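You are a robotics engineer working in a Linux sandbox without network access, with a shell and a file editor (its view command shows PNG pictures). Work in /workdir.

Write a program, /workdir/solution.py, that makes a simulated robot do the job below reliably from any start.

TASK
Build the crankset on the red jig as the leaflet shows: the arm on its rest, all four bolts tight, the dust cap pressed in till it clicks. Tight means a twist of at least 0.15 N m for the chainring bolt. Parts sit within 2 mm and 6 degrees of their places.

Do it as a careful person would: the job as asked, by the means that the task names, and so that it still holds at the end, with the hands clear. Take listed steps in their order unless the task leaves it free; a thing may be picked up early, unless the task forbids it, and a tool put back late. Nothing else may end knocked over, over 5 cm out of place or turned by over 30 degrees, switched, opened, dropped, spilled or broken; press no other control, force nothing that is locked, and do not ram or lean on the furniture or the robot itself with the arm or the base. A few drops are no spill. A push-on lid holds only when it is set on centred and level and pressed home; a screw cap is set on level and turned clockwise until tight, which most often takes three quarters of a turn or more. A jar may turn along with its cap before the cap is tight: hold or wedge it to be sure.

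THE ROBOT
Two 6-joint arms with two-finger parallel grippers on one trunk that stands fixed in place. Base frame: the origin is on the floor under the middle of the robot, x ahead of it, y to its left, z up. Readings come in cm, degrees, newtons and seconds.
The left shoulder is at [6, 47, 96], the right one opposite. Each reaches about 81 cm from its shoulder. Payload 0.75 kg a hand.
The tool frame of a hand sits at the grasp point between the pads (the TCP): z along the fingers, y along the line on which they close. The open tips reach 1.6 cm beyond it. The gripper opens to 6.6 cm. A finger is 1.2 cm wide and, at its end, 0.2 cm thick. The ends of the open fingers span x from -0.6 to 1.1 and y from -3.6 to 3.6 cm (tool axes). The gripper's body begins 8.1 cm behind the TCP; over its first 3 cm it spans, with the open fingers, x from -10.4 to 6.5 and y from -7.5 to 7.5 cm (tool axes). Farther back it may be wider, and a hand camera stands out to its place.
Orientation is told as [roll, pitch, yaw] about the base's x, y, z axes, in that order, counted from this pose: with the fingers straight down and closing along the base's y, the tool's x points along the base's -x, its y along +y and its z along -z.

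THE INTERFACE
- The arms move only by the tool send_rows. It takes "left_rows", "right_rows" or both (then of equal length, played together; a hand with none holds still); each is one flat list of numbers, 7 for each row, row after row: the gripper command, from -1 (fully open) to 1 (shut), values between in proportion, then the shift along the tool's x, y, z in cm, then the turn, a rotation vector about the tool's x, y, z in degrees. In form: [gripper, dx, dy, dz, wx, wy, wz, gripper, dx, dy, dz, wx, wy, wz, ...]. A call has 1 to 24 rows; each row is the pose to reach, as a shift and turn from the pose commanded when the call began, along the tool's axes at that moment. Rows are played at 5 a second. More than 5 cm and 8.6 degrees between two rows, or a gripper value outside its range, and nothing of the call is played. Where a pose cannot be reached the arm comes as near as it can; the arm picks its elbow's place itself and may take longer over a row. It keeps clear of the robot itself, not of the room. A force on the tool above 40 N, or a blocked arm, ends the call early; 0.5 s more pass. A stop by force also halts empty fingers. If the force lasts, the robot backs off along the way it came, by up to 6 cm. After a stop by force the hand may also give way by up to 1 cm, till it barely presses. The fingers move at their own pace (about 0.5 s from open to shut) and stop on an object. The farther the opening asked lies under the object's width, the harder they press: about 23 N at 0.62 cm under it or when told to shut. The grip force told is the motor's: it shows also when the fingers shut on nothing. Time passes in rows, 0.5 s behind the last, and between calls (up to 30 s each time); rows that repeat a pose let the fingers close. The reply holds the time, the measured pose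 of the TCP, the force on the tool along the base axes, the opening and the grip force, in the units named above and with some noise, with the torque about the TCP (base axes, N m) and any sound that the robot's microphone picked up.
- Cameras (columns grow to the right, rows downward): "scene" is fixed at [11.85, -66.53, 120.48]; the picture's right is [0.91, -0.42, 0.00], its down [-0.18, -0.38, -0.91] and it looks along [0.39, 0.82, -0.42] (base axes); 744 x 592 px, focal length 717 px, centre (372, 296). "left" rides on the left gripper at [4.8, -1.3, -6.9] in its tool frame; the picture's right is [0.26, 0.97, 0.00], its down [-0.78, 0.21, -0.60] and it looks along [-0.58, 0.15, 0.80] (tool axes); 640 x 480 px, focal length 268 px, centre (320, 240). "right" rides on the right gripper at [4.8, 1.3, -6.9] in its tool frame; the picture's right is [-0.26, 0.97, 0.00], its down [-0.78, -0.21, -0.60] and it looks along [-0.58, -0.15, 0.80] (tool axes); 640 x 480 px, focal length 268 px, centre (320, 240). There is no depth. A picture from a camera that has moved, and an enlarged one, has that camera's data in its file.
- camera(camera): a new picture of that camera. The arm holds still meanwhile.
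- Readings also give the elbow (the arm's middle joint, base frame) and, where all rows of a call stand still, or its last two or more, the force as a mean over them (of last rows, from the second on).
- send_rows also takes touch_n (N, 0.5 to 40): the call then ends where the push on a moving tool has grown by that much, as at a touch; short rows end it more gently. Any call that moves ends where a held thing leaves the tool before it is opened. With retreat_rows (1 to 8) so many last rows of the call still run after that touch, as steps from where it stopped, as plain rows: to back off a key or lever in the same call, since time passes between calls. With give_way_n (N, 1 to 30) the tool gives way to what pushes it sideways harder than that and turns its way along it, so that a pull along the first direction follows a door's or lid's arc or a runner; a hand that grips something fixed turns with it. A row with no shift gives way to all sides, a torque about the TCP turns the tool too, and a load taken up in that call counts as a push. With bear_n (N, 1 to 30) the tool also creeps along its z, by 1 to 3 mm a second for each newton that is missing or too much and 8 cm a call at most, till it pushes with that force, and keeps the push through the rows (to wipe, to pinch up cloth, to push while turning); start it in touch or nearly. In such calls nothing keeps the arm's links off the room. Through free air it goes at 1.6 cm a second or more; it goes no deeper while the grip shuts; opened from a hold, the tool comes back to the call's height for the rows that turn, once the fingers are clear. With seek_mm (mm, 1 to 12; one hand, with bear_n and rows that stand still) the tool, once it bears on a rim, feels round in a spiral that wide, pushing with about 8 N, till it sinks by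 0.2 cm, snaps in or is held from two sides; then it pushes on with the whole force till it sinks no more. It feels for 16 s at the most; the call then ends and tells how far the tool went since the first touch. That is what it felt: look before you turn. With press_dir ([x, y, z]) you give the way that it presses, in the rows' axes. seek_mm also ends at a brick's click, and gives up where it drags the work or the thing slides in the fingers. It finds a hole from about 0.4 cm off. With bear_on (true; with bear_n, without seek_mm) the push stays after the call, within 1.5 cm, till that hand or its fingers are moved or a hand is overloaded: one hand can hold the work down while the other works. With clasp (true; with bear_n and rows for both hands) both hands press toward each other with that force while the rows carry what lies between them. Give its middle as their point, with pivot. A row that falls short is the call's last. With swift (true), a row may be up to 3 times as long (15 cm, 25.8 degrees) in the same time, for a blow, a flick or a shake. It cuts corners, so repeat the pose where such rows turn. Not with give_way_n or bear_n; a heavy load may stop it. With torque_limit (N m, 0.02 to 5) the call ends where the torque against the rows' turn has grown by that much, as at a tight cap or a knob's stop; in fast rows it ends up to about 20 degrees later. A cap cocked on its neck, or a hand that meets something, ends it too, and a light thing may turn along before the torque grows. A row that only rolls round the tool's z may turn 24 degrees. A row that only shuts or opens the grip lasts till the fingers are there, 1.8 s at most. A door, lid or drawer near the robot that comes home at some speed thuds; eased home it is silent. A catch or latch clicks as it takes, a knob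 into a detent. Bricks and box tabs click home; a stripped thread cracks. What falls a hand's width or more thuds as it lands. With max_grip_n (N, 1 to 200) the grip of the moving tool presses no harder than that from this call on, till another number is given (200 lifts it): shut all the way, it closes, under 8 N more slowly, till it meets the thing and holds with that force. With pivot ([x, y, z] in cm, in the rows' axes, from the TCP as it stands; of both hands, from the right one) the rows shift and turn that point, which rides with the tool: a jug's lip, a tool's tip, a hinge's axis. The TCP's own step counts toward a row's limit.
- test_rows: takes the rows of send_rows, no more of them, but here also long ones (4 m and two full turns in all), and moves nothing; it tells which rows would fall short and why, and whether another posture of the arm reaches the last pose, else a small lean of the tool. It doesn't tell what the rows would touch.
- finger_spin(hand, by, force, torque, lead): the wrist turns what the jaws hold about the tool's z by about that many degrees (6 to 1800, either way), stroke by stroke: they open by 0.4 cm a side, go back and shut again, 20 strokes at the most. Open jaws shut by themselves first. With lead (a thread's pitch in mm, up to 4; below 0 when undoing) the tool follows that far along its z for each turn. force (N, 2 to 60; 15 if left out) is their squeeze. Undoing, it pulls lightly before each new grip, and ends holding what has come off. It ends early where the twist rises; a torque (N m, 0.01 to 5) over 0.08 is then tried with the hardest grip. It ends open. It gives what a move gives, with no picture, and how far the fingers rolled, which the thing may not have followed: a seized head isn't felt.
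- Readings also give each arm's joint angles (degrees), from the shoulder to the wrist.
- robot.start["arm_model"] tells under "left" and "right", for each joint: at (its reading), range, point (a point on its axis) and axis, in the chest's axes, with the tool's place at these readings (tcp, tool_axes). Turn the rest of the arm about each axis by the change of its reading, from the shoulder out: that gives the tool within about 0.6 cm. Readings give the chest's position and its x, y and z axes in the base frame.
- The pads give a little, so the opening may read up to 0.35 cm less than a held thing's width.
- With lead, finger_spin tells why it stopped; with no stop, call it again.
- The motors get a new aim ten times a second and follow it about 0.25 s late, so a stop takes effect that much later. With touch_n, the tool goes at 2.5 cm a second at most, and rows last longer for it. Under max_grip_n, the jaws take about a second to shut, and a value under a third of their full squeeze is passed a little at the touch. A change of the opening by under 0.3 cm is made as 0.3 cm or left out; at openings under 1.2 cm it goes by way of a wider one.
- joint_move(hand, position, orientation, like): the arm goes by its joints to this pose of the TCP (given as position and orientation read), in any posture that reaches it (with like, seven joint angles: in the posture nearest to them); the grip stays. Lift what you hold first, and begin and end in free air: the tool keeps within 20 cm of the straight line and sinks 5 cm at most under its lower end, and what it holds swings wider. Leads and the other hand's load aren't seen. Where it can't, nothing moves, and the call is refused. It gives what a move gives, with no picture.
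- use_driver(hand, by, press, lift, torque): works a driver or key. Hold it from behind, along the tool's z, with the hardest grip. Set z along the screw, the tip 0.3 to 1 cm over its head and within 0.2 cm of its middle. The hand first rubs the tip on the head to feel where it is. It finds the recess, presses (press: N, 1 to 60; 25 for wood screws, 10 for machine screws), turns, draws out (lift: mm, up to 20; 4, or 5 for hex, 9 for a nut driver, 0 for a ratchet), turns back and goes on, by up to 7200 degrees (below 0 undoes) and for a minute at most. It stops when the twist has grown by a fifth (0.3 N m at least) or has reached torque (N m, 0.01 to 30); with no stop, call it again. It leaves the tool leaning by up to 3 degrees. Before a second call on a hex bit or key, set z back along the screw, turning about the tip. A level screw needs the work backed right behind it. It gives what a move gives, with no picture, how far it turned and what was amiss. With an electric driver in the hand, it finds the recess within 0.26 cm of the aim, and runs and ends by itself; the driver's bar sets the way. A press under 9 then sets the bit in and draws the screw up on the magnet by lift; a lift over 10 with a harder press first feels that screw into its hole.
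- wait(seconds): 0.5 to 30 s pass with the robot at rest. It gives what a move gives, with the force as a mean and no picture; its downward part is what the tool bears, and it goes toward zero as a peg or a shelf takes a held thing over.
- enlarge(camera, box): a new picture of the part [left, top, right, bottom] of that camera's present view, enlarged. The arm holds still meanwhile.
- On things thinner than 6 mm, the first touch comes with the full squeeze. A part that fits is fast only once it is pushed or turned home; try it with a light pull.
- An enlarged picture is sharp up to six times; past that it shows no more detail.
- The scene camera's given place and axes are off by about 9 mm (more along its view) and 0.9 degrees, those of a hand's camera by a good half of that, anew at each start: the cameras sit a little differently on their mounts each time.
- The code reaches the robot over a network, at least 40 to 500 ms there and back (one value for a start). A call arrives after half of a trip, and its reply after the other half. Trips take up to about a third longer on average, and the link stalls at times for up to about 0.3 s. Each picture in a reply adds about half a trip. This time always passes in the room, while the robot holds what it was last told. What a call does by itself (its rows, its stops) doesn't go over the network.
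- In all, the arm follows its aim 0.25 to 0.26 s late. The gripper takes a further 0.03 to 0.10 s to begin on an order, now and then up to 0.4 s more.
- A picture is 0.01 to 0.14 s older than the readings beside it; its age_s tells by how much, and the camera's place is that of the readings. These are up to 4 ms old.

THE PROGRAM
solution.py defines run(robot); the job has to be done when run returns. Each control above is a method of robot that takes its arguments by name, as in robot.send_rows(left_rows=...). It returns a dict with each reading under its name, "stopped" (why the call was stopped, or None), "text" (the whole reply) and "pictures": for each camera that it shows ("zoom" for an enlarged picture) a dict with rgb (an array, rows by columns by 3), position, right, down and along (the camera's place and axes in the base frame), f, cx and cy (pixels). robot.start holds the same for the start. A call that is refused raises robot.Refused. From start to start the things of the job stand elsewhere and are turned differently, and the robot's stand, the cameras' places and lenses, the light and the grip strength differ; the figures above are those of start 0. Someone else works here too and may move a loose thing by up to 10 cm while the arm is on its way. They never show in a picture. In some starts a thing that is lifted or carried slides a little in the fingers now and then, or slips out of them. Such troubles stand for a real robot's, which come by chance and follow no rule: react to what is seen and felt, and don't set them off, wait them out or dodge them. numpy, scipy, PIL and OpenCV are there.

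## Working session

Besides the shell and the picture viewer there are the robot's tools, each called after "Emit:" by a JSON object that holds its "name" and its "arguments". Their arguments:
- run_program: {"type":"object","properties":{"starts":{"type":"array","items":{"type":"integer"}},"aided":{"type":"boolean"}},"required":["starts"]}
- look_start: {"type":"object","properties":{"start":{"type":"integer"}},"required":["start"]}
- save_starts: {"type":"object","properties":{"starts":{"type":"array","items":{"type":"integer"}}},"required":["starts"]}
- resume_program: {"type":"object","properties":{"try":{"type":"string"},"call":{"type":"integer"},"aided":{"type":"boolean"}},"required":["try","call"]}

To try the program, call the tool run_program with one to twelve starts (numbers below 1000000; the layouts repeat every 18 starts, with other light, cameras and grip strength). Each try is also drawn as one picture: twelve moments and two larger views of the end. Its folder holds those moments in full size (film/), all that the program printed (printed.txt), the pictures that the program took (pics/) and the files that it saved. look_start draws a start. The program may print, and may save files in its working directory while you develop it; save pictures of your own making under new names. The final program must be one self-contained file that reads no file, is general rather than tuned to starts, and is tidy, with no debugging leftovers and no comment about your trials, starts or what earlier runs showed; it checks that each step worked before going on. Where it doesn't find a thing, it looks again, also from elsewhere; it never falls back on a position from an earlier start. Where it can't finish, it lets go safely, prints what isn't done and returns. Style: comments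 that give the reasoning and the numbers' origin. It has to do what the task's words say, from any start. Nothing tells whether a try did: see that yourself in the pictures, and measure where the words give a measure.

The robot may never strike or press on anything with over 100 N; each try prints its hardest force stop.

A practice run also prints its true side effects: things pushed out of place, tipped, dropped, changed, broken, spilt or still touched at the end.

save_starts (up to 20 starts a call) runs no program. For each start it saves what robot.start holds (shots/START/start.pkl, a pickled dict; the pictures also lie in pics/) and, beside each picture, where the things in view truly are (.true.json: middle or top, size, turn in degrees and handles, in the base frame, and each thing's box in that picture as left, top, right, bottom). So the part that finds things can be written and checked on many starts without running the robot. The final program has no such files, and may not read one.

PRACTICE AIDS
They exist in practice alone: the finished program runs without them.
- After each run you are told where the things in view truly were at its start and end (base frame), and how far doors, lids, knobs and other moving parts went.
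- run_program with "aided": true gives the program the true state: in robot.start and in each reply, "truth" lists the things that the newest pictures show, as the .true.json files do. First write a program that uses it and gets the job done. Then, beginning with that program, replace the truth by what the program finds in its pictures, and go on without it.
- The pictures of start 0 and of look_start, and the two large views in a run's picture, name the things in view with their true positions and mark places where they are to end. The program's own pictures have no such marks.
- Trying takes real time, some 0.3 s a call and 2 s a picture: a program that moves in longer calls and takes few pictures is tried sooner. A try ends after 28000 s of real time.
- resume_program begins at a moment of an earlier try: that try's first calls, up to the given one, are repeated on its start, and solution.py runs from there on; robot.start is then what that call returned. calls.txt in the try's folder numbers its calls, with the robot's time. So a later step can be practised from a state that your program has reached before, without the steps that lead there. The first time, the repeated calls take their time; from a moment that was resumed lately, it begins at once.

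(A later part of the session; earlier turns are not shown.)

```bash
cd /workdir && cat src/d_shapes.py src/e_calib.py src/f_room.py
```

```text
# ---------------------------------------------------------------------------------------------
# The things of the job, with their measured sizes.  A shape gives the edges seen from `eye`.
# ---------------------------------------------------------------------------------------------

TABLE = 74.0
HOLE_ANGLES = (45.0, 135.0, 225.0, 315.0)
HOLES = polar(5.2, np.array(HOLE_ANGLES))  # a 104 mm bolt circle

# Jig: origin on the table amid the four posts, x toward the rest.
PLATE = np.array([(-6.18, -6.18), (18.98, -6.18), (18.98, 6.18), (-6.18, 6.18)])
PLATE_TOP, POST_TOP, POST_RADIUS = 1.16, 4.2, 1.205
POCKET_FLATS = 1.44
REST_X, REST_TOP = 14.5, 6.3
JIG_DRUMS = ([(x, y, POST_RADIUS, PLATE_TOP, POST_TOP) for x, y, _ in HOLES]
             + [(REST_X, 0, POST_RADIUS, PLATE_TOP, REST_TOP)])

# Crank board: origin on the table under its middle, x along the crank's arm, y away from us.
BOARD = np.array([(-16.0, -10.0), (16.0, -10.0), (16.0, 10.0), (-16.0, 10.0)])
BOARD_TOP = 1.7


def hexagon(flats, first_corner=0.0):
    return polar(flats / np.sqrt(3), first_corner + 60 * np.arange(6))


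def finger_edges(width):
    """The three sharp outlines of each finger: its end, its back and its outer front."""
    edges = []
    for s in (1, -1):
        def point(x, out, z):
            return x, s * (width / 2 + out), z
        for a, b, count in ((point(0.78, 0, 1.6), point(-0.15, 0, 1.6), 8),
                            (point(-0.15, 0, 1.6), point(-2.3, 0.594, -4.5), 20),
                            (point(1.68, 1.97, -2.5), point(0.816, 0.244, 1.6), 20)):
            edges.append(segment(*((b, a) if s > 0 else (a, b)), count, 0.8 / count))
    return np.vstack(edges)


def jig_shape(eye):
    edges = [prism(PLATE, 0.2, PLATE_TOP, eye, 22, 0.04), arc((REST_X, 0, REST_TOP), POST_RADIUS, 20)]
    for hole in HOLES:
        edges.append(arc(hole + POST_TOP * UP, POST_RADIUS, 30))
    return unhidden(np.vstack(edges), eye, JIG_DRUMS)


def board_shape(eye):
    return prism(BOARD, 0.25, BOARD_TOP, eye, 36, 0.03)


def about(shape, m):
    """The same shape, told in a frame that lies at m in its own."""
    return lambda eye: moved(inv(m), shape(apply(m, eye)))


NUT_FLATS, FLANGE, NUT_HEIGHT, BARREL = 1.4, 0.3, 1.68, 0.492
SPACER_RADIUS, SPACER_HEIGHT = 0.79, 0.355
BOLT_LENGTH, SHANK_LENGTH, HEAD_RADIUS, SHANK_RADIUS = 1.9, 1.1, 0.65, 0.39
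CAP_RADIUS, CAP_HEIGHT, PLUG_LENGTH = 1.4, 1.3, 0.6
RING_THICKNESS, SPIDER_THICKNESS, HUB_TOP = 0.3, 0.5, 2.7

# Heights over the table at which the parts sit on the jig.
NUT_SEAT = POST_TOP - FLANGE
NUT_TOP = NUT_SEAT + NUT_HEIGHT
SPACER_SEAT = POST_TOP + RING_THICKNESS
LARGE_RING_SEAT = SPACER_SEAT + SPACER_HEIGHT
CRANK_SEAT = LARGE_RING_SEAT + RING_THICKNESS


def post_shape(eye):
    return np.vstack([arc((0, 0, 0), POST_RADIUS, 48),
                      prism(hexagon(POCKET_FLATS, 30), 0, 0, np.zeros(3), 6, 0.15)])


def barrel_shape(eye, bottom=FLANGE, foot=10):
    """What shows of a sleeve nut above the level `bottom`."""
    return np.vstack([wall(eye, BARREL, bottom, NUT_HEIGHT - 0.15, 7, foot),
                      arc((0, 0, NUT_HEIGHT), 0.437, 28), arc((0, 0, NUT_HEIGHT), 0.372, 24)])


def nut_shape(eye):
    return unhidden(np.vstack([prism(hexagon(NUT_FLATS), 0, FLANGE, eye, 6, 0.15), barrel_shape(eye)]),
                    eye, [(0, 0, BARREL - 0.01, FLANGE, NUT_HEIGHT - 0.12)])


def spacer_shape(eye):
    return np.vstack([arc((0, 0, SPACER_HEIGHT), SPACER_RADIUS, 48),
                      wall(eye, SPACER_RADIUS, 0, SPACER_HEIGHT, 0, 18),
                      arc((0, 0, SPACER_HEIGHT), 0.565, 30)])


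def head_shape(eye):
    """A bolt's head: its rounded rim shows as the flat's edge in front, as an outline behind."""
    return np.vstack([facing(-eye, 0.639, 1.86, 24, 85), facing(eye, 0.591, BOLT_LENGTH, 20, 80),
                      wall(eye, HEAD_RADIUS, SHANK_LENGTH, 1.8, 6, 18),
                      arc((0, 0, BOLT_LENGTH), 0.373, 24)])


def bolt_shape(eye):
    shank = wall(eye, SHANK_RADIUS, 0.13, SHANK_LENGTH, 6, 10)
    return np.vstack([head_shape(eye), unhidden(shank, eye, [(0, 0, HEAD_RADIUS, SHANK_LENGTH, 1.8)])])


def cap_shape(eye):
    return np.vstack([arc((0, 0, CAP_HEIGHT - 0.15), CAP_RADIUS, 48),
                      wall(eye, CAP_RADIUS, PLUG_LENGTH, CAP_HEIGHT - 0.15, 0, 18),
                      arc((0, 0, CAP_HEIGHT), CAP_RADIUS - 0.15, 40)])


def lobe_shape(eye):
    """The end of one of the spider's arms, in a sleeve nut's frame with x outward."""
    lobe = moved(shift(-5.2, 0, NUT_HEIGHT + 0.07), LOBE_OUTLINE)
    return np.vstack([plate(lobe, lobe[0, 2] - SPIDER_THICKNESS, lobe[0, 2], eye),
                      arc((0, 0, lobe[0, 2]), 0.53, 24), arc((0, 0, NUT_HEIGHT), 0.372, 24)])


def hub_shape(eye):
    return np.vstack([arc((0, 0, HUB_TOP), 1.87, 40), arc((0, 0, HUB_TOP), 1.145, 40)])


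def stack_shape(level):
    """The jig with its four nuts, of which all above `level` shows."""
    def shape(eye):
        nuts = [moved(shift(*seat), barrel_shape(eye - seat, level - NUT_SEAT, 0))
                for seat in HOLES + NUT_SEAT * UP]
        return np.vstack(nuts + [jig_shape(eye)[::2]] * (level == POST_TOP))
    return shape


def ring_shape(teeth, inner, pitch, tip):
    """A chainring: origin in the middle of its underside, holes at 45 degrees to the axes."""
    outline = []
    for hole, a in zip(HOLES, HOLE_ANGLES):
        outline += [arc(hole, 0.545, 14, 360, 0), arc(hole, 0.93, 10, a + 105, a + 255),
                    arc((0, 0, 0), inner, 14, a + 76, a + 14)]
    for a in np.arange(teeth) * 360 / teeth:
        outline += [arc(polar(pitch, a), 0.408, 3, a + 255, a + 105),
                    arc((0, 0, 0), tip, 1, a, a + 360 / teeth)]
    outline = np.vstack(outline)
    return lambda eye: plate(outline, 0, RING_THICKNESS, eye)


LOBE_OUTLINE = np.vstack([segment((2.75, -1.34, 0), (5.33, -1.01, 0), 8),
                          arc((5.2, 0, 0), 1.016, 12, -80, 80),
                          segment((5.33, 1.01, 0), (2.75, 1.34, 0), 8)])
SPIDER_OUTLINE = np.vstack([moved(turn(2, a), LOBE_OUTLINE) for a in HOLE_ANGLES])
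SPIDER_HOLES = np.vstack([arc(hole + SPIDER_THICKNESS * UP, 0.53, 16) for hole in HOLES])
ARM_OUTLINE = np.vstack([segment((2, -1.79, 0), (17, -1.14, 0), 26, 0.02),
                         arc((17, 0, 0), 1.14, 10, -85, 85),
                         segment((17, 1.14, 0), (2, 1.79, 0), 26, 0.02)])
ARM_BODY = ([(0, 0, 1), (0, 0, -1), (-1, 0, 0), (1, 0, 0), (0.04, 1, 0), (0.04, -1, 0)],
            [(0, 0, 2.6), (0, 0, 1.1), (0, 0, 0), (18, 0, 0), (0, 1.9, 0), (0, -1.9, 0)])


def crank_shape(eye):
    """The crank: origin amid the spider's underside, x along the arm."""
    spider = np.vstack([plate(SPIDER_OUTLINE, 0.02, SPIDER_THICKNESS, eye), SPIDER_HOLES])
    spider = unhidden(spider[~behind(spider[:, :3], eye, ARM_BODY, 0.1)], eye,
                      [(0, 0, 2.0, 0.6, HUB_TOP)])
    return np.vstack([spider, plate(ARM_OUTLINE, 1.23, 2.57, eye), arc((17, 0, 2.57), 0.77, 12),
                      arc((0, 0, HUB_TOP), 1.87, 24), arc((0, 0, HUB_TOP), 1.145, 24)])


# ---------------------------------------------------------------------------------------------
# How each kind of part is taken.  Grasps are tabled by heading (in the part's frame) and lean.
# ---------------------------------------------------------------------------------------------

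HEADING_STEP = 10
HEADINGS = np.arange(0, 360, HEADING_STEP)
LEANS = np.arange(0, 56, 5)


def grasp_at(point, heading, lean):
    """The fingers astride `point`, their lowest corners level with it.

    A finger's end runs from x = -0.15 to 0.8.  Leaning, the part goes toward the lower corner.
    """
    sine = np.sin(np.radians(lean))
    drop = (0.475 - 0.4 * abs(sine)) * abs(sine)
    return shift(*(point + drop * UP)) @ tool_axes(heading, lean) @ shift(-0.32 - 0.4 * sine, 0, -1.6)


class Kind:
    """width: between the pads.  period: the turn that leaves it the same.  blocks: its bulk.
    grip(heading): where the fingers' ends go and what that grasp costs, or None."""

    def __init__(self, name, shape, width, period, blocks, grip):
        self.name, self.shape, self.width, self.period = name, shape, width, period
        self.blocks = np.array(blocks, float)
        self.round = period == HEADING_STEP
        x, _, _, half, _, radius, _, top = self.blocks[0]
        self.middle, self.size = np.array([x, 0, top / 2]), np.hypot(half + radius, top / 2)
        self.depth_tolerance = 0.07 if top < 1 else 0.14
        self.grasps = np.tile(np.eye(4), (len(HEADINGS), len(LEANS), 1, 1))
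        self.costs = np.full((len(HEADINGS), 1), np.inf)
        for i, heading in enumerate(HEADINGS):
            if grip(heading):
                point, self.costs[i] = grip(heading)
                self.grasps[i] = [grasp_at(np.array(point), heading, lean) for lean in LEANS]


def pillar(x, y, radius, bottom, top):
    """A block is (x, y, yaw, half length, half width, corner radius, bottom, top)."""
    return x, y, 0, 0, 0, radius, bottom, top


def rim_grip(radius):
    """A ring is pinched across its rim, midway between two lobes."""
    return lambda h: (polar(radius, h + 90, -0.15), 0) if h % 90 == 0 else None


NUT = Kind("sleeve nut", nut_shape, 2 * BARREL, 60, [pillar(0, 0, 0.8, 0, NUT_HEIGHT)],
           lambda h: ((0, 0, 0.5), 0))
SPACER = Kind("spacer", spacer_shape, 2 * SPACER_RADIUS, HEADING_STEP,
              [pillar(0, 0, SPACER_RADIUS, 0, SPACER_HEIGHT + 0.2)], lambda h: ((0, 0, 0.02), 0))
BOLT = Kind("bolt", bolt_shape, 2 * HEAD_RADIUS, HEADING_STEP,
            [pillar(0, 0, HEAD_RADIUS, 0, BOLT_LENGTH)], lambda h: ((0, 0, 1.3), 0))
CAP = Kind("dust cap", cap_shape, 2 * CAP_RADIUS, HEADING_STEP,
           [pillar(0, 0, CAP_RADIUS, 0, CAP_HEIGHT)], lambda h: ((0, 0, 0.68), 0))
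SMALL_RING = Kind("small chainring", ring_shape(32, 5.5, 6.45, 6.74), 0.95, 90,
                  [pillar(0, 0, 6.74, 0, RING_THICKNESS)], rim_grip(6.05))
LARGE_RING = Kind("large chainring", ring_shape(40, 6.8, 8.06, 8.35), 1.26, 90,
                  [pillar(0, 0, 8.35, 0, RING_THICKNESS)], rim_grip(7.5))
CRANK = Kind("crank", crank_shape, 3.4, 360,
             [(8.5, 0, 0, 8.5, 0, 1.7, 0, HUB_TOP), (0, 0, 45, 5.2, 0, 1.1, 0, SPIDER_THICKNESS),
              (0, 0, 135, 5.2, 0, 1.1, 0, SPIDER_THICKNESS)],
             lambda h: ((4.5, 0, 1.15), 0) if h % 180 == 0 else None)
# ---------------------------------------------------------------------------------------------
# Calibration.  The hand lies some degrees from where it is read, and its camera sits loosely.
# The fingers' outlines give the camera's seat; a few views of a fixed slab give the joints' zeros.
# ---------------------------------------------------------------------------------------------

OFFSET_SPREAD = np.array([0.15, 0.15, 0.15, 3.0, 3.0, 3.0])
MOUNT_SPREAD = np.array([0.45, 0.45, 0.45, 0.35, 0.35, 0.35])
TABLE_GREEN = np.array([0.93, 1.0, 0.915])  # of the square-rooted picture, in white light


def tints(view):
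    """Red against green and green against blue, free of brightness."""
    r, g, b = cv2.split(view.image * view.arm.gains)
    total = r + g + b + 0.15
    return (r - g) / total, (g - b) / total


def balance_colours(view):
    """Take the camera's colour cast out: the greenest sixth of a view from above is the table."""
    pixels = view.image[(finger_cover(view) == 0) & (view.image.max(2) > 0.35)][::7]
    green = pixels[:, 1] ** 2 / (pixels[:, 0] ** 1.6 * pixels[:, 2] ** 0.4 + 1e-3)
    table = np.median(pixels[green > np.percentile(green, 84)], 0)
    view.arm.gains = (TABLE_GREEN * table[1] / table).astype(np.float32)


def redness(view):
    warm, yellow = tints(view)
    return np.clip(np.minimum(warm - 0.055, 0.45 * warm - yellow) * 40, -1, 1)


def woodness(view):
    warm, yellow = tints(view)
    return np.clip(np.minimum.reduce([warm - 0.005, yellow - 0.04, yellow - 0.6 * warm]) * 60, -1, 1)


def finger_cover(view):
    """1 where a finger (with a margin) hides the room."""
    cover = np.zeros(view.rgb.shape[:2], np.uint8)
    for s in (1, -1):
        corners = [(x, s * (view.width / 2 + out), z) for z, xs, outs in
                   ((1.7, (-0.25, 0.9), (-0.08, 0.35)), (-4.5, (-2.5, 2.3), (0.45, 3.4)))
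                   for x in xs for out in outs]
        u = view.project(apply(inv(view.arm.mount), corners)).clip(-20000, 20000)
        cv2.fillConvexPoly(cover, cv2.convexHull(u.astype(np.int32)), 1)
    return cover


def seat_camera(view):
    """Set the camera's place on the hand from the black fingers' outlines; give their edge points."""
    light = view.image.max(2)
    dark = np.clip((np.percentile(light, 15) * 1.55 - light) * 15, -1, 1).astype(np.float32)
    maps = [cv2.GaussianBlur(dark, (0, 0), blur) for blur in (10, 5, 2)]
    edges, nominal = finger_edges(view.width), inv(nominal_mount(view.arm.side))
    _, n = view.trace(nominal, edges)

    def score(steps, stage):
        m, k = nominal @ from_steps(steps), int(3 * stage)
        u = view.project(edges[:, :3] @ m[:, :3, :3].transpose(0, 2, 1) + m[:, None, :3, 3])
        gap = n * (10, 6, 3)[k]
        return (sample(maps[k], u - gap) - sample(maps[k], u + gap)).mean(1)

    steps = climb(score, (0.45, 0.45, 0.45, 0.2, 0.2, 0.2), 600, 7)
    for reach in (6, 4, 2, 2):
        u, n = view.trace(nominal @ from_steps(steps), edges)
        found, ok = view.nearest_edges(u, n, reach, light)

        def misses(s):
            u = view.project(apply(nominal @ from_steps(s), edges[ok, :3]))
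            return np.r_[((u - found[ok]) * n[ok]).sum(1) / max(0.4, reach / 5), s / MOUNT_SPREAD]

        steps = least_squares(misses, steps, loss="cauchy").x
    view.arm.mount = inv(nominal @ from_steps(steps))
    return view, edges[ok, :3], found[ok], n[ok]


def slab_guess(view, colour, corners, top):
    """Rough pose of a slab from the largest patch of its colour; its long side runs along y."""
    patch = ((colour(view) > 0) & (finger_cover(view) == 0)).astype(np.uint8)
    patch = cv2.morphologyEx(patch, cv2.MORPH_OPEN, np.ones((7, 7), np.uint8))
    count, labels, stats, _ = cv2.connectedComponentsWithStats(patch)
    best = None
    for i in np.flatnonzero(stats[1:, cv2.CC_STAT_AREA] > 500) + 1:
        points = view.on_level(np.argwhere(labels == i)[::5, ::-1], TABLE + top)
        points = points[norm(points - view.camera[:3, 3], axis=1) < 60]
        if len(points) > 100 and (best is None or len(points) > len(best)):
            best = points
    if best is None:
        return None
    middle = np.percentile(best, (2, 98), 0).mean(0)
    return flat(middle[0], middle[1], TABLE, -90) @ shift(-corners[:, 0].mean())


def find_slab(view, colour, shape, corners, top, guess, spread, sway):
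    """Match a slab's colour along its rim, then fit its edges.  The camera may sway by `sway`."""
    inside = (colour(view) * (1 - finger_cover(view))).astype(np.float32)
    maps = [cv2.GaussianBlur(inside, (0, 0), blur) for blur in (7, 3, 1.5)]
    rim = prism(corners, top, top, corners.mean(0), 14, 0.03)
    outward = np.cross(rim[:, 3:], UP)
    wrist = shift(*wrist_of(view.tool))
    spreads = np.array([spread, spread, 0.1 + 0.1 * sway, 1.5 * spread, sway, sway, sway])

    def poses(s):
        zero = np.zeros((len(s), 3))
        return (wrist @ from_steps(np.c_[zero, s[:, 4:]]) @ inv(wrist) @ guess
                @ from_steps(np.c_[s[:, :3], zero[:, :2], s[:, 3]]))

    def score(s, stage):
        k, m = int(3 * stage), inv(view.camera) @ poses(s)
        gap = outward * (1.2, 0.7, 0.4)[k]
        points = np.vstack([rim[:, :3] - gap, rim[:, :3] + gap, rim[:, :3] + gap - top * UP])
        u = view.project(points @ m[:, :3, :3].transpose(0, 2, 1) + m[:, None, :3, 3])
        v = sample(maps[k], u, cv2.BORDER_CONSTANT).reshape(len(s), 3, -1)
        return (v[:, 0] - np.minimum(v[:, 1], v[:, 2])).mean(1) - 0.004 * ((s / spreads) ** 2).sum(1)

    pose = poses(climb(score, spreads, 700, 9)[None])[0]
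    loose = np.array([0.3, 0.3, 0.3, 0.8, 0.8, 0.8]) * min(1, 0.3 + sway)
    return find(view, shape, pose, loose, 4 * loose, 700)


def calibrate(arm, fingers, fits, pose):
    """Joint zeros, camera seat and the slab's level pose that explain all the edge points."""
    nominal = nominal_mount(arm.side)
    start = np.r_[arm.offsets, to_steps(inv(nominal) @ arm.mount), pose[:3, 3], yaw_of(pose)]

    def misses(x, sigma):
        mount, slab = nominal @ from_steps(x[6:12]), flat(*x[12:])
        arm.set_offsets(x[:6])
        view, points, found, n = fingers
        out = [((view.project(apply(inv(mount), points)) - found) * n).sum(1) / 0.5]
        for view, points, found, n in (f.sights[0] for f in fits):
            m = inv(view.tool @ mount) @ slab
            out.append(((view.project(apply(m, points)) - found) * n).sum(1) / sigma)
        # The robust loss must not discount the priors, so each is given in many small shares.
        priors = np.r_[x[:6] / OFFSET_SPREAD, x[6:12] / MOUNT_SPREAD, (x[14] - TABLE) / 0.3]
        return np.concatenate(out + [np.tile(priors / 3, 40)])

    for sigma in (20, 3, 0.7):
        start = least_squares(misses, start, loss="cauchy", args=(sigma,), max_nfev=25).x
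    arm.mount = nominal @ from_steps(start[6:12])
    left = misses(start, 1.0)[len(fingers[1]):]
    parts = np.split(left, np.cumsum([len(f.sights[0][1]) for f in fits]))[:-1]
    return flat(*start[12:]), [float(np.median(np.abs(p))) for p in parts]


# ---------------------------------------------------------------------------------------------
# Keeping clear.  The room is a list of upright blocks, the hand a list of balls.
# ---------------------------------------------------------------------------------------------

TABLE_BLOCK = np.array([(50, 0, 0, 80, 120, 0, 0, TABLE)], float)
JIG_BLOCKS = np.array([(6.4, 0, 0, 12.6, 6.2, 0, 0, PLATE_TOP)] + [pillar(*d) for d in JIG_DRUMS])

# The places on the crank board.  The hex key stands in a holder, its handle across the board;
# it counts as a wall, since the hand comes down from above.
CRANK_STAND = shift(-10.45, 4.6, 2.5)
SPACER_PEGS = [shift(x, -3.6, 2.7) for x in (-2.1, 1.9, 5.9, 9.9)]
BOLT_CUPS = [shift(x, y, 2.0) for x in (-14.1, -10.1) for y in (-7.8, -3.6)]
BOARD_BLOCKS = np.array([(0, 0, 0, 16, 10, 0, 0, BOARD_TOP), pillar(13, 5.5, 1.4, 0, 6.0),
                         (13, 5.5, 90, 3.7, 0, 1.2, 0, 13.7),
                         pillar(-10.45, 4.6, 1.6, 0, 2.5), pillar(4.0, 4.6, 1.2, 0, 3.7)]
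                        + [pillar(*p[:2, 3], 0.65, 0, 2.65) for p in SPACER_PEGS]
                        + [pillar(*p[:2, 3], 1.0, 0, 3.1) for p in BOLT_CUPS])

# Balls (x, y, z, radius) in the tool frame, with some margin except at the fingers' ends.
# A finger's y counts from its inner face.
FINGER_BALLS = np.array([(0.1, 0.15, 1.25, 0.3), (0.55, 0.15, 1.25, 0.3), (0.0, 0.4, 0.5, 0.5),
                         (0.65, 0.4, 0.5, 0.5), (0.2, 0.7, -0.6, 1.0), (0.0, 1.3, -2.3, 1.7),
                         (-0.3, 1.8, -4.5, 2.4)])
BODY_BALLS = np.array([(-0.8, y, -7.9, 2.9) for y in (-6.5, -3.3, 0, 3.3, 6.5)]
                      + [(5.3, y, -7.7, 2.0) for y in (-1.4, 1.4)]
                      + [(-8.3, 0, -10.3, 3.6), (-1, 0, -12, 3.8), (0, 0, -16, 3.8), (0, 0, -20, 4)])


def hand_balls(opening):
    finger = FINGER_BALLS + (0, opening / 2, 0, 0)
    return np.vstack([finger, finger * (1, -1, 1, 1), BODY_BALLS])


def placed(pose, blocks):
    """The blocks of a thing that stands at this pose."""
    middles = apply(pose, np.c_[blocks[:, :2], np.zeros(len(blocks))])
    return np.c_[middles[:, :2], blocks[:, 2] + yaw_of(pose), blocks[:, 3:6],
                 blocks[:, 6:] + middles[:, 2:]]


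def underside(blocks):
    """Points (as balls) on the lower rims of a thing's blocks."""
    points = [apply(flat(x, y, bottom, yaw), polar(radius, np.arange(0, 360, 45)) + (along, 0, 0))
              for x, y, yaw, half, _, radius, bottom, _ in blocks
              for along in np.linspace(-half, half, int(half) + 1)]
    return np.pad(np.vstack(points), ((0, 0), (0, 1)))


def clearance(blocks, balls, poses):
    """The least gap between the blocks and the balls, for each pose of the balls' frame."""
    poses = np.asarray(poses, np.float32)
    p = balls[:, :3].astype(np.float32) @ np.swapaxes(poses[..., :3, :3], -1, -2)
    p += poses[..., None, :3, 3]
    least = np.full(p.shape[:-1], np.inf, np.float32)
    for x, y, yaw, half_x, half_y, radius, bottom, top in blocks:
        local = np.abs((p[..., :2] - (x, y)) @ turn(2, yaw)[:2, :2]) - (half_x, half_y)
        side = norm(local.clip(0), axis=-1) + local.max(-1).clip(None, 0) - radius
        height = np.maximum(p[..., 2] - top, bottom - p[..., 2])
        gap = np.hypot(side.clip(0), height.clip(0)) + np.maximum(side, height).clip(None, 0)
        least = np.minimum(least, gap)
    return (least - balls[:, 3]).min(-1)
```

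```bash
cd /workdir && cat src/g_arm.py src/h_survey.py
```

```text
# ---------------------------------------------------------------------------------------------
# Moving.  Each soft joint stops short of its command by an angle that depends on the way it
# last ran (friction), so commands lead the wanted angle by that much; the leads are learned.
# ---------------------------------------------------------------------------------------------

FULL_STRETCH = 60.3  # of 60.6 from shoulder to wrist
PLAY = np.array([0.16, 0.96, 0.5, 0.15, 0.18, 0.18])  # half the friction band of each joint
STILL = np.array([0.02, 0.02, 0.03, 0.05, 0.04, 0.1])  # smaller steps are not worth making
FINE_JOINTS = [1, 3, 4, 5]
TIP = np.array([0.32, 0.0, 1.6])  # midway between the fingers' ends, in the tool frame


class Mishap(Exception):
    """A step went wrong and may be tried again."""


class Arm(Model):
    def __init__(self, robot, side):
        super().__init__(side)
        self.robot = robot
        self.bias, self.opening, self.learned = np.zeros(3), 6.6, np.zeros(6)
        self.take(robot.start)
        self.aim = self.reading
        self.load = self.held = None  # the part in the fingers, and its pose in the tool frame

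    def take(self, reply):
        self.reply = reply
        self.reading = read_pose(reply, self.side)
        self.width = reply[self.side + "_width"]
        self.q = backward(self.shoulder, shift(*self.bias) @ self.reading)

    @property
    def tool(self):
        return self.true_pose(self.q)

    def strain(self, tools):
        """How awkward each pose is; infinite where it, or 3 cm over it, is out of reach.

        A nearly straight arm or wrist is close to a singularity, where it moves inexactly.
        """
        _, _, elbow, roll, pitch, spin = np.moveaxis(self.joints_for(tools), -1, 0)
        out = wrist_of(tools) - self.base
        stretch = np.maximum(norm(out, axis=-1), norm(out + 3 * UP, axis=-1))
        cost = (((stretch - 54).clip(0) / 3) ** 2 + ((32 - pitch).clip(0) / 10) ** 2
                + (roll / 70) ** 2 + (spin / 110) ** 2)
        return np.where((stretch < FULL_STRETCH - 0.2) & (pitch > 13) & (pitch < 120) & (elbow < 168)
                        & (np.abs(roll) < 100) & (np.abs(spin) < 160), cost, np.inf)

    def bearing(self, point):
        return np.degrees(np.arctan2(point[1] - self.base[1], point[0] - self.base[0]))

    def slack(self, q):
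        """The command under which each joint rests amid its friction band: weight pulls it down."""
        reach = norm((wrist_of(forward(self.shoulder, q)) - self.shoulder)[:2])
        return q + self.learned + np.array([0, -0.025 * reach, -0.5, 0, 0.08, 0])

    def view_from(self, picture):
        """A picture's data tell the hand's pose without the readings' small steady error."""
        view = View(self, picture)
        error = forward(self.shoulder, view.q)[:3, 3] - self.reading[:3, 3] - self.bias
        self.bias = self.bias + (0.15 if self.bias.any() else 1) * error.clip(-0.1, 0.1)
        self.q = view.q
        return view

    def look(self):
        view = self.view_from(self.robot.camera(camera=self.side)["pictures"][self.side])
        self.lens = view.f, view.centre
        return view

    def zoom(self, points, most=6.0):
        """An enlarged picture that just holds these points."""
        f, centre = self.lens
        p = apply(inv(self.tool @ self.mount), np.reshape(points, (-1, 3)))
        u = centre + f * p[:, :2] / np.maximum(p[:, 2:], 1.0)
        size = np.array([640, 480])
        half = size * np.clip((np.ptp(u, axis=0) / size).max(), 1 / most, 1) / 2
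        middle = np.clip((u.min(0) + u.max(0)) / 2, half, size - half)
        box = [int(round(x)) for x in (*(middle - half), *(middle + half))]
        return self.view_from(self.robot.enlarge(camera=self.side, box=box)["pictures"]["zoom"])

    def anchor(self, tool=None):
        """Rows count from a command that is never told; an absolute move makes it known."""
        aim = forward(self.shoulder, self.slack(self.q if tool is None else self.joints_for(tool)))
        angles = Rotation.from_matrix((aim @ FINGERS_DOWN)[:3, :3]).as_euler("xyz", degrees=True)
        self.take(self.robot.joint_move(hand=self.side, position=aim[:3, 3].tolist(),
                                        orientation=angles.tolist(),
                                        like=list(self.reply[self.side + "_joint angles"])))
        self.aim = aim

    def send(self, aims, openings=None, **options):
        """Play commanded poses, one to a row or more if it is long, in as few calls as can be."""
        rows, longest = [(self.aim, self.opening)], 3 if options.get("swift") else 1
        for aim, opening in zip(aims, openings or [self.opening] * len(aims)):
            last, step = rows[-1][0], to_steps(inv(rows[-1][0]) @ aim)
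            count = int(max(norm(step[:3]) / 4.9, norm(step[3:]) / 8.5) / longest) + 1
            rows += [(last @ from_steps(step * (i + 1) / count), opening) for i in range(count)]
        for first in range(1, len(rows), 24):
            part = rows[first:first + 24]
            numbers = [[np.clip(1 - opening / 3.3, -1, 1), *to_steps(inv(self.aim) @ pose)]
                       for pose, opening in part]
            self.take(self.robot.send_rows(**{self.side + "_rows": np.ravel(numbers).tolist()},
                                           **options))
            self.aim, self.opening = part[-1]
            if self.reply["stopped"]:
                self.aim = forward(self.shoulder, self.slack(self.q))  # it stays where it is
                raise Mishap(f"the {self.side} arm stopped: {self.reply['stopped']}")

    def between(self, start, end, pace):
        """Poses from start to end, `pace` cm or 2.4 times as many degrees apart at most."""
        move = end[:3, 3] - start[:3, 3]
        spin = to_steps(inv(start) @ end)[3:]
        count = max(norm(move) / pace, norm(spin) / min(7.4, 2.4 * pace))
        # The last steps are short, so that the lagging arm cuts no corner and does not overshoot.
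        times = np.arange(1, np.ceil(count) + 1) / max(np.ceil(count), 1) if count > 1 else [1.0]
        if norm(move) > 1.5 and pace > 1:
            times = np.r_[times[:-1], 1 - 0.4 / len(times), 1 - 0.12 / len(times), 1]
        poses = [shift(*(t * move)) @ start @ from_steps(np.r_[0, 0, 0, t * spin]) for t in times]
        for i, pose in enumerate(poses):
            out = wrist_of(pose) - self.base
            poses[i] = shift(*(out * min(0, FULL_STRETCH / norm(out) - 1))) @ pose
        return poses

    def route(self, targets, pace, start=None):
        poses, here = [], self.tool if start is None else start
        for target in targets:
            qa, qb = self.joints_for(here), self.joints_for(target)
            if abs(qa[5] - qb[5]) > 140:  # the short way round might pass the wrist's stop
                middle = self.true_pose((qa + qb) / 2)
                middle[:3, 3] = (here[:3, 3] + target[:3, 3]) / 2
                poses, here = poses + self.between(here, middle, pace), middle
            poses, here = poses + self.between(here, target, pace), target
        return poses

    def commands(self, poses):
        """Commands that lead each joint by its friction, and the way in which each ran last."""
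        aims, turning_point, way = [], self.q.copy(), np.zeros(6)
        for pose in poses:
            q = self.joints_for(pose)
            step = q - turning_point
            runs = (np.abs(step) > STILL) | (step * way > 0)
            way = np.where(runs, np.sign(step), way)
            turning_point = np.where(runs, q, turning_point)
            aims.append(forward(self.shoulder, self.slack(q) + way * PLAY))
        return aims, way

    def go(self, *targets, pace=3.6, opening=None, free=True):
        """Straight lines through the targets.  In free air, what is missed is learned."""
        before, poses = self.q, self.route(targets, pace)
        aims, way = self.commands(poses)
        self.opening = self.opening if opening is None else opening
        self.send(aims)
        if free:
            wanted = self.joints_for(poses[-1])
            ran = (way != 0) & (np.abs(wanted - before) > 0.3)
            self.learned = self.learned + 0.3 * ran * np.clip(wanted - self.q, -1.5, 1.5)
            self.robot.notes.append(("go", self.side, before, wanted, self.q, way, backward(self.shoulder, self.aim), self.reply["time"], self.load and self.load.kind.name))  # DEV

    def travel(self, blocks, *targets, opening=None):
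        """Up, over and down to the first target, just high enough for the hand and its load."""
        balls = hand_balls(max(self.width, opening or 0))
        if self.load:
            bulk = underside(self.load.kind.blocks)
            balls = np.vstack([balls, np.c_[apply(self.held, bulk[:, :3]), bulk[:, 3]]])
        ends = self.tool, targets[0]
        margin = min(1.5, clearance(blocks, balls, ends).max())
        for level in TABLE + np.arange(2, 24, 1.5):
            corners = [raised(end, level - end[2, 3]) if end[2, 3] < level else end for end in ends]
            crossing = corners[:1] + self.route(corners[1:], 1.5, corners[0])
            if clearance(blocks, balls, crossing).min() >= margin:
                break
        # The arm trails its command and cuts corners, so it goes a little higher on a long way.
        extra = min(1.5, 0.15 * norm(ends[0][:2, 3] - ends[1][:2, 3]))
        corners = [raised(end, level + extra - end[2, 3]) for end in ends if end[2, 3] < level + extra]
        self.go(*corners, *targets, opening=opening)

    def fine_step(self, point, miss):
        """Joint steps that shift `point` (tool frame) and turn the heading by `miss`.

        The waist and the elbow stay put: their long levers make their steps too coarse.
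        """
        tool, slopes, step = self.tool, [], np.zeros(6)
        for joint in FINE_JOINTS:
            other = self.true_pose(self.q + 0.01 * np.eye(6)[joint])
            slopes.append(self.miss(other, point, tool) / 0.01)
        step[FINE_JOINTS] = np.linalg.solve(np.array(slopes).T, miss)
        return step

    def miss(self, target, point, tool=None):
        """The shift of `point` and the turn about the upright that lead to the target."""
        tool = self.tool if tool is None else tool
        return np.r_[apply(target, point) - apply(tool, point), to_steps(target @ inv(tool))[5]]

    def settle(self, target, tolerance):
        """Trim the fingers' ends onto a target; tolerance: (sideways, upright)."""
        tapper, miss = Tapper(self, target, TIP), self.miss(target, TIP)
        for _ in range(4):
            if norm(miss[:2]) < tolerance[0] and abs(miss[2]) < tolerance[1]:
                break
            miss = tapper.tap(0.2, 0.0)
            tapper.deepen(-0.7 * miss[2])
        return miss

    def grip(self, opening, **options):
        self.opening = opening
        self.send([self.aim], **options)

    def relax(self):
        """Stop pressing: command each joint to where it is."""
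        self.send([forward(self.shoulder, self.slack(self.q))])

    def viewpoint(self, blocks, point, distance, swing=0.0, lean=0.0):
        """A pose that points at `point`, as near as may be to this distance, swing and lean."""
        wishes = [(distance + back, swing + aside, more) for back in (0, 3, 7, 12)
                  for aside in range(-45, 46, 15) for more in LEANS]
        poses = np.array([reach_to(point, self.bearing(point) + s, k, d) for d, s, k in wishes])
        cost = 0.3 * self.strain(poses) + (((wishes - np.array([distance, swing, lean]))
                                            / (3, 25, 15)) ** 2).sum(1)
        cost[clearance(blocks, hand_balls(self.opening), poses) < 1.2] = np.inf
        return poses[np.argmin(cost)] if np.isfinite(cost.min()) else None


def reach_to(point, heading, lean, back=0.0):
    """The tool pose with the fingers' ends at `point`, or `back` short of it."""
    return shift(*point) @ tool_axes(heading, lean) @ shift(*(-TIP - back * UP))


def raised(pose, height):
    return shift(0, 0, height) @ pose


class Tapper:
    """Sets a held part down again and again.  Each move lands some 0.5 mm off at random, more
    than most fits allow, so the mean miss is trimmed away and a lucky tap goes in."""

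    def __init__(self, arm, target, point):
        self.arm, self.point, self.target, self.count = arm, point, target, 0
        self.command = arm.slack(arm.q + arm.fine_step(point, arm.miss(target, point)))
        self.down = arm.fine_step(point, [0, 0, -1, 0])
        self.last = arm.slack(arm.q)

    def aim_at(self, target):
        self.command = self.command + self.arm.fine_step(
            self.point, self.arm.miss(target, self.point, self.target))
        self.target = target

    def level(self, depth, way, command=None):
        command = self.command if command is None else command
        return command + depth * self.down + way * PLAY[1] * np.eye(6)[1]

    def deepen(self, depth):
        self.command = self.command + depth * self.down

    def play(self, commands):
        self.arm.send([forward(self.arm.shoulder, c) for c in commands])
        return self.arm.miss(self.target, self.point)

    def tap(self, lift, press):
        """Up by `lift`, over, and down till `press` under the target; gives what is missing."""
        rows = [self.level(-lift, -1, self.last)] * (self.count > 0) + [self.level(-lift, -1)]
        miss = self.play(rows + [self.level(depth, 1) for depth in (-lift / 2, min(press, 0.05), press)])
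        self.last, self.count = self.command, self.count + 1
        gain = max(0.35, 0.9 / self.count)
        self.command = self.command + self.arm.fine_step(self.point, miss * (gain, gain, 0, gain))
        dbg("     tap", turn(2, -self.arm.q[0])[:3, :3] @ miss[:3] * 10, miss[3])  # DEV
        return miss


def learn_arm(arm, colour, shape, corners, top, blocks, sights):
    """Calibrate an arm on a slab and give the slab's pose.  sights: (point, distance, swing, lean)."""
    view = arm.view_from(arm.robot.start["pictures"][arm.side])
    arm.lens = view.f, view.centre
    fingers = seat_camera(view)
    balance_colours(view)
    arm.anchor()
    pose = slab_guess(view, colour, corners, top)
    fits = [find_slab(view, colour, shape, corners, top, pose, 4, 2.5)]
    pose, _ = calibrate(arm, fingers, fits, pose)
    for i, (point, distance, swing, lean) in enumerate(sights):
        room = np.vstack([TABLE_BLOCK, placed(pose, blocks)])
        arm.travel(room, arm.viewpoint(room, apply(pose, point), distance, swing, lean))
        view = arm.look()
        fits.append(find_slab(view, colour, shape, corners, top, pose, *((1.5, 1.0) if i == 0 else (0.5, 0.4))))
        pose, misses = calibrate(arm, fingers, fits, pose)
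    dbg(arm.side, arm.offsets, pose[:3, 3], round(yaw_of(pose), 1), np.array(misses), np.array([f.share for f in fits]))  # DEV
    arm.set_level(TABLE - pose[2, 3])
    return flat(*pose[:2, 3], TABLE, yaw_of(pose))


JIG_SIGHTS = (((5, 0, 1), 16, 0, 8), ((1, 0, 4), 7, 45, 0), ((1, 0, 4), 7, -45, 0), ((0, 0, 4), 6, 0, 25))
BOARD_SIGHTS = (((0, 0, 2), 22, -25, 10), ((-9, -3, 2), 12, 20, 0), ((6, -5, 2), 14, -45, 0), ((-4, -4, 2), 13, -20, 28))
```

```bash
cd /workdir && cat src/i_handle.py
```

```text
# ---------------------------------------------------------------------------------------------
# Handling parts: choosing a grasp, taking a part, and setting it down.
# ---------------------------------------------------------------------------------------------

GAP = 1.2  # the fingers open this much wider than the part
PADS = shift(0.32, 0, 1.2)  # where the pads bear, in the tool frame


class Part:
    def __init__(self, kind, pose):
        self.kind, self.pose = kind, pose

    def blocks(self):
        if tilt_of(self.pose) > 30:
            x, y, z = apply(self.pose, self.kind.middle)
            return np.array([pillar(x, y, 1.3, TABLE, z + 0.8)])
        return placed(self.pose, self.kind.blocks)


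class Handler:
    def __init__(self, robot):
        self.robot = robot
        self.left, self.right = Arm(robot, "left"), Arm(robot, "right")
        self.furniture, self.parts = TABLE_BLOCK, []

    def room(self, without=None):
        """All blocks but those of the parts in hand, and of one more part."""
        skip = (without, self.left.load, self.right.load)
        return np.vstack([self.furniture] + [p.blocks() for p in self.parts if p not in skip])

    def park(self, arm):
        """Fold an arm away before its own shoulder, out of the other's reach."""
        home = reach_to(np.array([29.0, 1.06 * arm.shoulder[1], TABLE + 22]), 0, 0)
        if norm(arm.tool[:3, 3] - home[:3, 3]) > 3:
            arm.travel(self.room(), home)

    def use(self, arm):
        self.park(self.right if arm is self.left else self.left)

    def grasp_costs(self, arm, part, pose):
        """What each of a part's grasps costs, with the part at this pose."""
        kind, tools = part.kind, pose @ part.kind.grasps
        cost = arm.strain(tools) + kind.costs + (LEANS / 30) ** 2
        ok = np.isfinite(cost)
        if ok.any():
            room, balls = self.room(part), hand_balls(kind.width + GAP)
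            ends = balls[:, 2] > 0
            body = clearance(room, balls[~ends], tools[ok])
            clear = np.minimum(body, clearance(room, balls[ends], tools[ok]) + 0.08) > 0
            cost[ok] += np.where(clear, 2 * (1 - body).clip(0) ** 2, np.inf)
        return cost

    def plan(self, arm, part, start, goal):
        """The best (cost, grasp, goal) for a transfer; the goal may be turned by the part's period."""
        there = self.grasp_costs(arm, part, goal)
        turns = np.arange(0, 360, part.kind.period)
        total = (self.grasp_costs(arm, part, start)
                 + np.array([np.roll(there, -angle // HEADING_STEP, 0) for angle in turns]))
        k, i, j = np.unravel_index(np.argmin(total), total.shape)
        return total[k, i, j], part.kind.grasps[i, j], goal @ turn(2, turns[k])

    def sight(self, arm, part, radius):
        """Fit a part that is within `radius` of where it is thought to be."""
        kind, guess = part.kind, part.pose
        if kind.size > 3:
            view = arm.look()
            found = find(view, kind.shape, guess, (radius / 2, radius / 2, 0.1, 0.3, 0.3, 3 * radius))
        else:
            view = arm.zoom(ball(apply(guess, kind.middle), kind.size + radius))
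            yaws, spin = ((0,), 0.01) if kind.round else ((0, 20, -20), 8)
            found = max((find(view, kind.shape, pose, (0.08, 0.08, 0.05, 0.1, 0.1, spin))
                         for pose in scan(view, kind.shape, guess, radius, yaws)),
                        key=lambda f: f.share)
        show("sight", view, (kind.shape, found.pose))  # DEV
        dbg("  sight", kind.name, found.share, to_steps(inv(guess) @ found.pose))  # DEV
        return found

    def look_at_load(self, arm, view, slide, swing):
        """Fit the part in the fingers; it may have slid along the pads and swung between them."""
        kind, pads = arm.load.kind, inv(arm.held) @ PADS
        spin = 0.01 if kind.round else 1.0
        rock = 7 if kind is SPACER else 0.3 + 0.3 * swing  # a spacer is held by a line on each side
        found = find(view, about(kind.shape, pads), view.tool @ PADS,
                     (slide, 0.03 + 0.2 * slide, slide, rock, swing, spin))
        dbg("  load", found.share, to_steps(inv(view.tool @ PADS) @ found.pose))  # DEV
        arm.held = inv(view.tool) @ found.pose @ inv(pads)
        show("load", view, (kind.shape, view.tool @ arm.held))  # DEV
        return found

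    def pick(self, arm, part, goal):
        """Take a part so that it can be set at `goal`; gives the goal as the grasp needs it turned."""
        kind = part.kind
        self.use(arm)
        _, grasp, _ = self.plan(arm, part, part.pose, goal)
        arm.travel(self.room(), raised(part.pose @ grasp, 3.5), opening=kind.width + GAP)
        found = self.sight(arm, part, 1.2)
        if found.share < 0.4:
            raise Mishap(f"the {kind.name} is not where it was")
        part.pose = flat(*found.pose[:2, 3], part.pose[2, 3], yaw_of(found.pose))
        cost, grasp, goal = self.plan(arm, part, part.pose, goal)
        if not np.isfinite(cost):
            raise Mishap(f"the {kind.name} cannot be reached")
        target = found.pose @ grasp
        dbg("  grasp", cost, "lean", 180 - tilt_of(target), "q", arm.joints_for(target))  # DEV
        arm.go(raised(target, 3.0), raised(target, 1.5), target, pace=2.5)
        miss = arm.settle(target, (0.2, kind.depth_tolerance))
        arm.grip(0)
        dbg("  gripped", miss, "width", arm.width, arm.reply[arm.side + "_grip_force"])  # DEV
        if not -0.45 < arm.width - kind.width < 0.25:
            raise Mishap(f"the {kind.name} is not in the fingers")
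        held = inv(arm.tool) @ found.pose
        arm.load, arm.held = part, shift(0, (inv(grasp) - held)[1, 3], 0) @ held
        arm.go(raised(target, 1.0), raised(target, 2.2), pace=1.2, free=False)
        return goal

    def let_go(self, arm):
        """Open the fingers and rise clear."""
        part, start = arm.load, arm.tool
        part.pose, arm.load = start @ arm.held, None
        arm.grip(part.kind.width + GAP)
        arm.go(raised(start, 1.2), raised(start, 3.0), pace=1.5, free=False)

    def view_of_load(self, arm, *more):
        """A picture of the part in the fingers and of these points, as large as they allow."""
        kind = arm.load.kind
        if kind.size > 3:
            return arm.look()
        return arm.zoom(np.vstack([ball(apply(arm.tool @ arm.held, kind.middle), kind.size + 0.3), *more]))

    def set_down(self, arm, goal):
        """Stand the part in the fingers on a level surface."""
        part = arm.load
        arm.travel(self.room(), raised(goal @ inv(arm.held), 1.2))
        self.look_at_load(arm, self.view_of_load(arm), 0.1, 2)
        tapper = Tapper(arm, goal @ inv(arm.held), arm.held[:3, 3])
        miss = tapper.play([tapper.level(d, 1) for d in (-0.6, -0.2, 0.05)])
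        if miss[2] < -0.12:
            miss = tapper.play([tapper.level(0.05 - miss[2], 1)])
        dbg("  down", miss, arm.reply[arm.side + "_contact_force"])  # DEV
        arm.relax()
        self.let_go(arm)
        part.pose = flat(*part.pose[:2, 3], goal[2, 3], yaw_of(part.pose))

    def insert(self, arm, goal, entry, landmark, place, aside=(0, 0, 0)):
        """Bring the part in the fingers into a close fit that begins `entry` over its seat `goal`.

        The part and a landmark (a shape at `place`) are measured in one picture, taken with the
        part a little `aside` where it would hide the landmark.  Gives the Tapper that got it in.
        """
        kind, seat = arm.load.kind, goal
        for attempt, short in enumerate((0.04, 0.08, 0.0, 0.04, 0.12, -0.04, 0.04, 0.08)):
            hover = shift(*aside) @ raised(seat, entry + 1.0) @ inv(arm.held)
            if attempt:
                arm.go(raised(arm.tool, 1.0), hover, pace=1.0, free=False)
            else:
                arm.travel(self.room(), raised(hover, 1.5), hover)
            view = self.view_of_load(arm, ball(raised(seat, entry)[:3, 3], kind.size + 0.4))
            self.look_at_load(arm, view, 0.1, 2)
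            found = find(view, landmark, place, (0.08, 0.08, 0.05, 0.1, 0.1, 0.3))
            show("mark", view, (kind.shape, view.tool @ arm.held), (landmark, found.pose))  # DEV
            dbg("  mark", found.share, to_steps(inv(place) @ found.pose), "tilt", tilt_of(view.tool @ arm.held))  # DEV
            seat = flat(*found.pose[:3, 3], yaw_of(found.pose)) @ inv(place) @ goal
            # Under load the hand creeps outward, so the aim is a little short, and it is varied.
            mouth = shift(*polar(-short, arm.q[0], entry)) @ seat
            if kind.round:
                mouth = flat(*mouth[:3, 3], yaw_of(arm.tool @ arm.held))
            if any(aside) or tilt_of(arm.tool @ arm.held) > 1:
                arm.go(raised(mouth, 0.8) @ inv(arm.held), pace=1.0)
            tapper = Tapper(arm, mouth @ inv(arm.held), arm.held[:3, 3])
            for _ in range(5):
                depth = tapper.tap(0.3, 0.4)[2]
                if depth > 0.15:
                    return tapper
                if depth < -0.12:  # it has not come down yet
                    tapper.deepen(-depth)
        raise Mishap(f"the {kind.name} does not go in")
```

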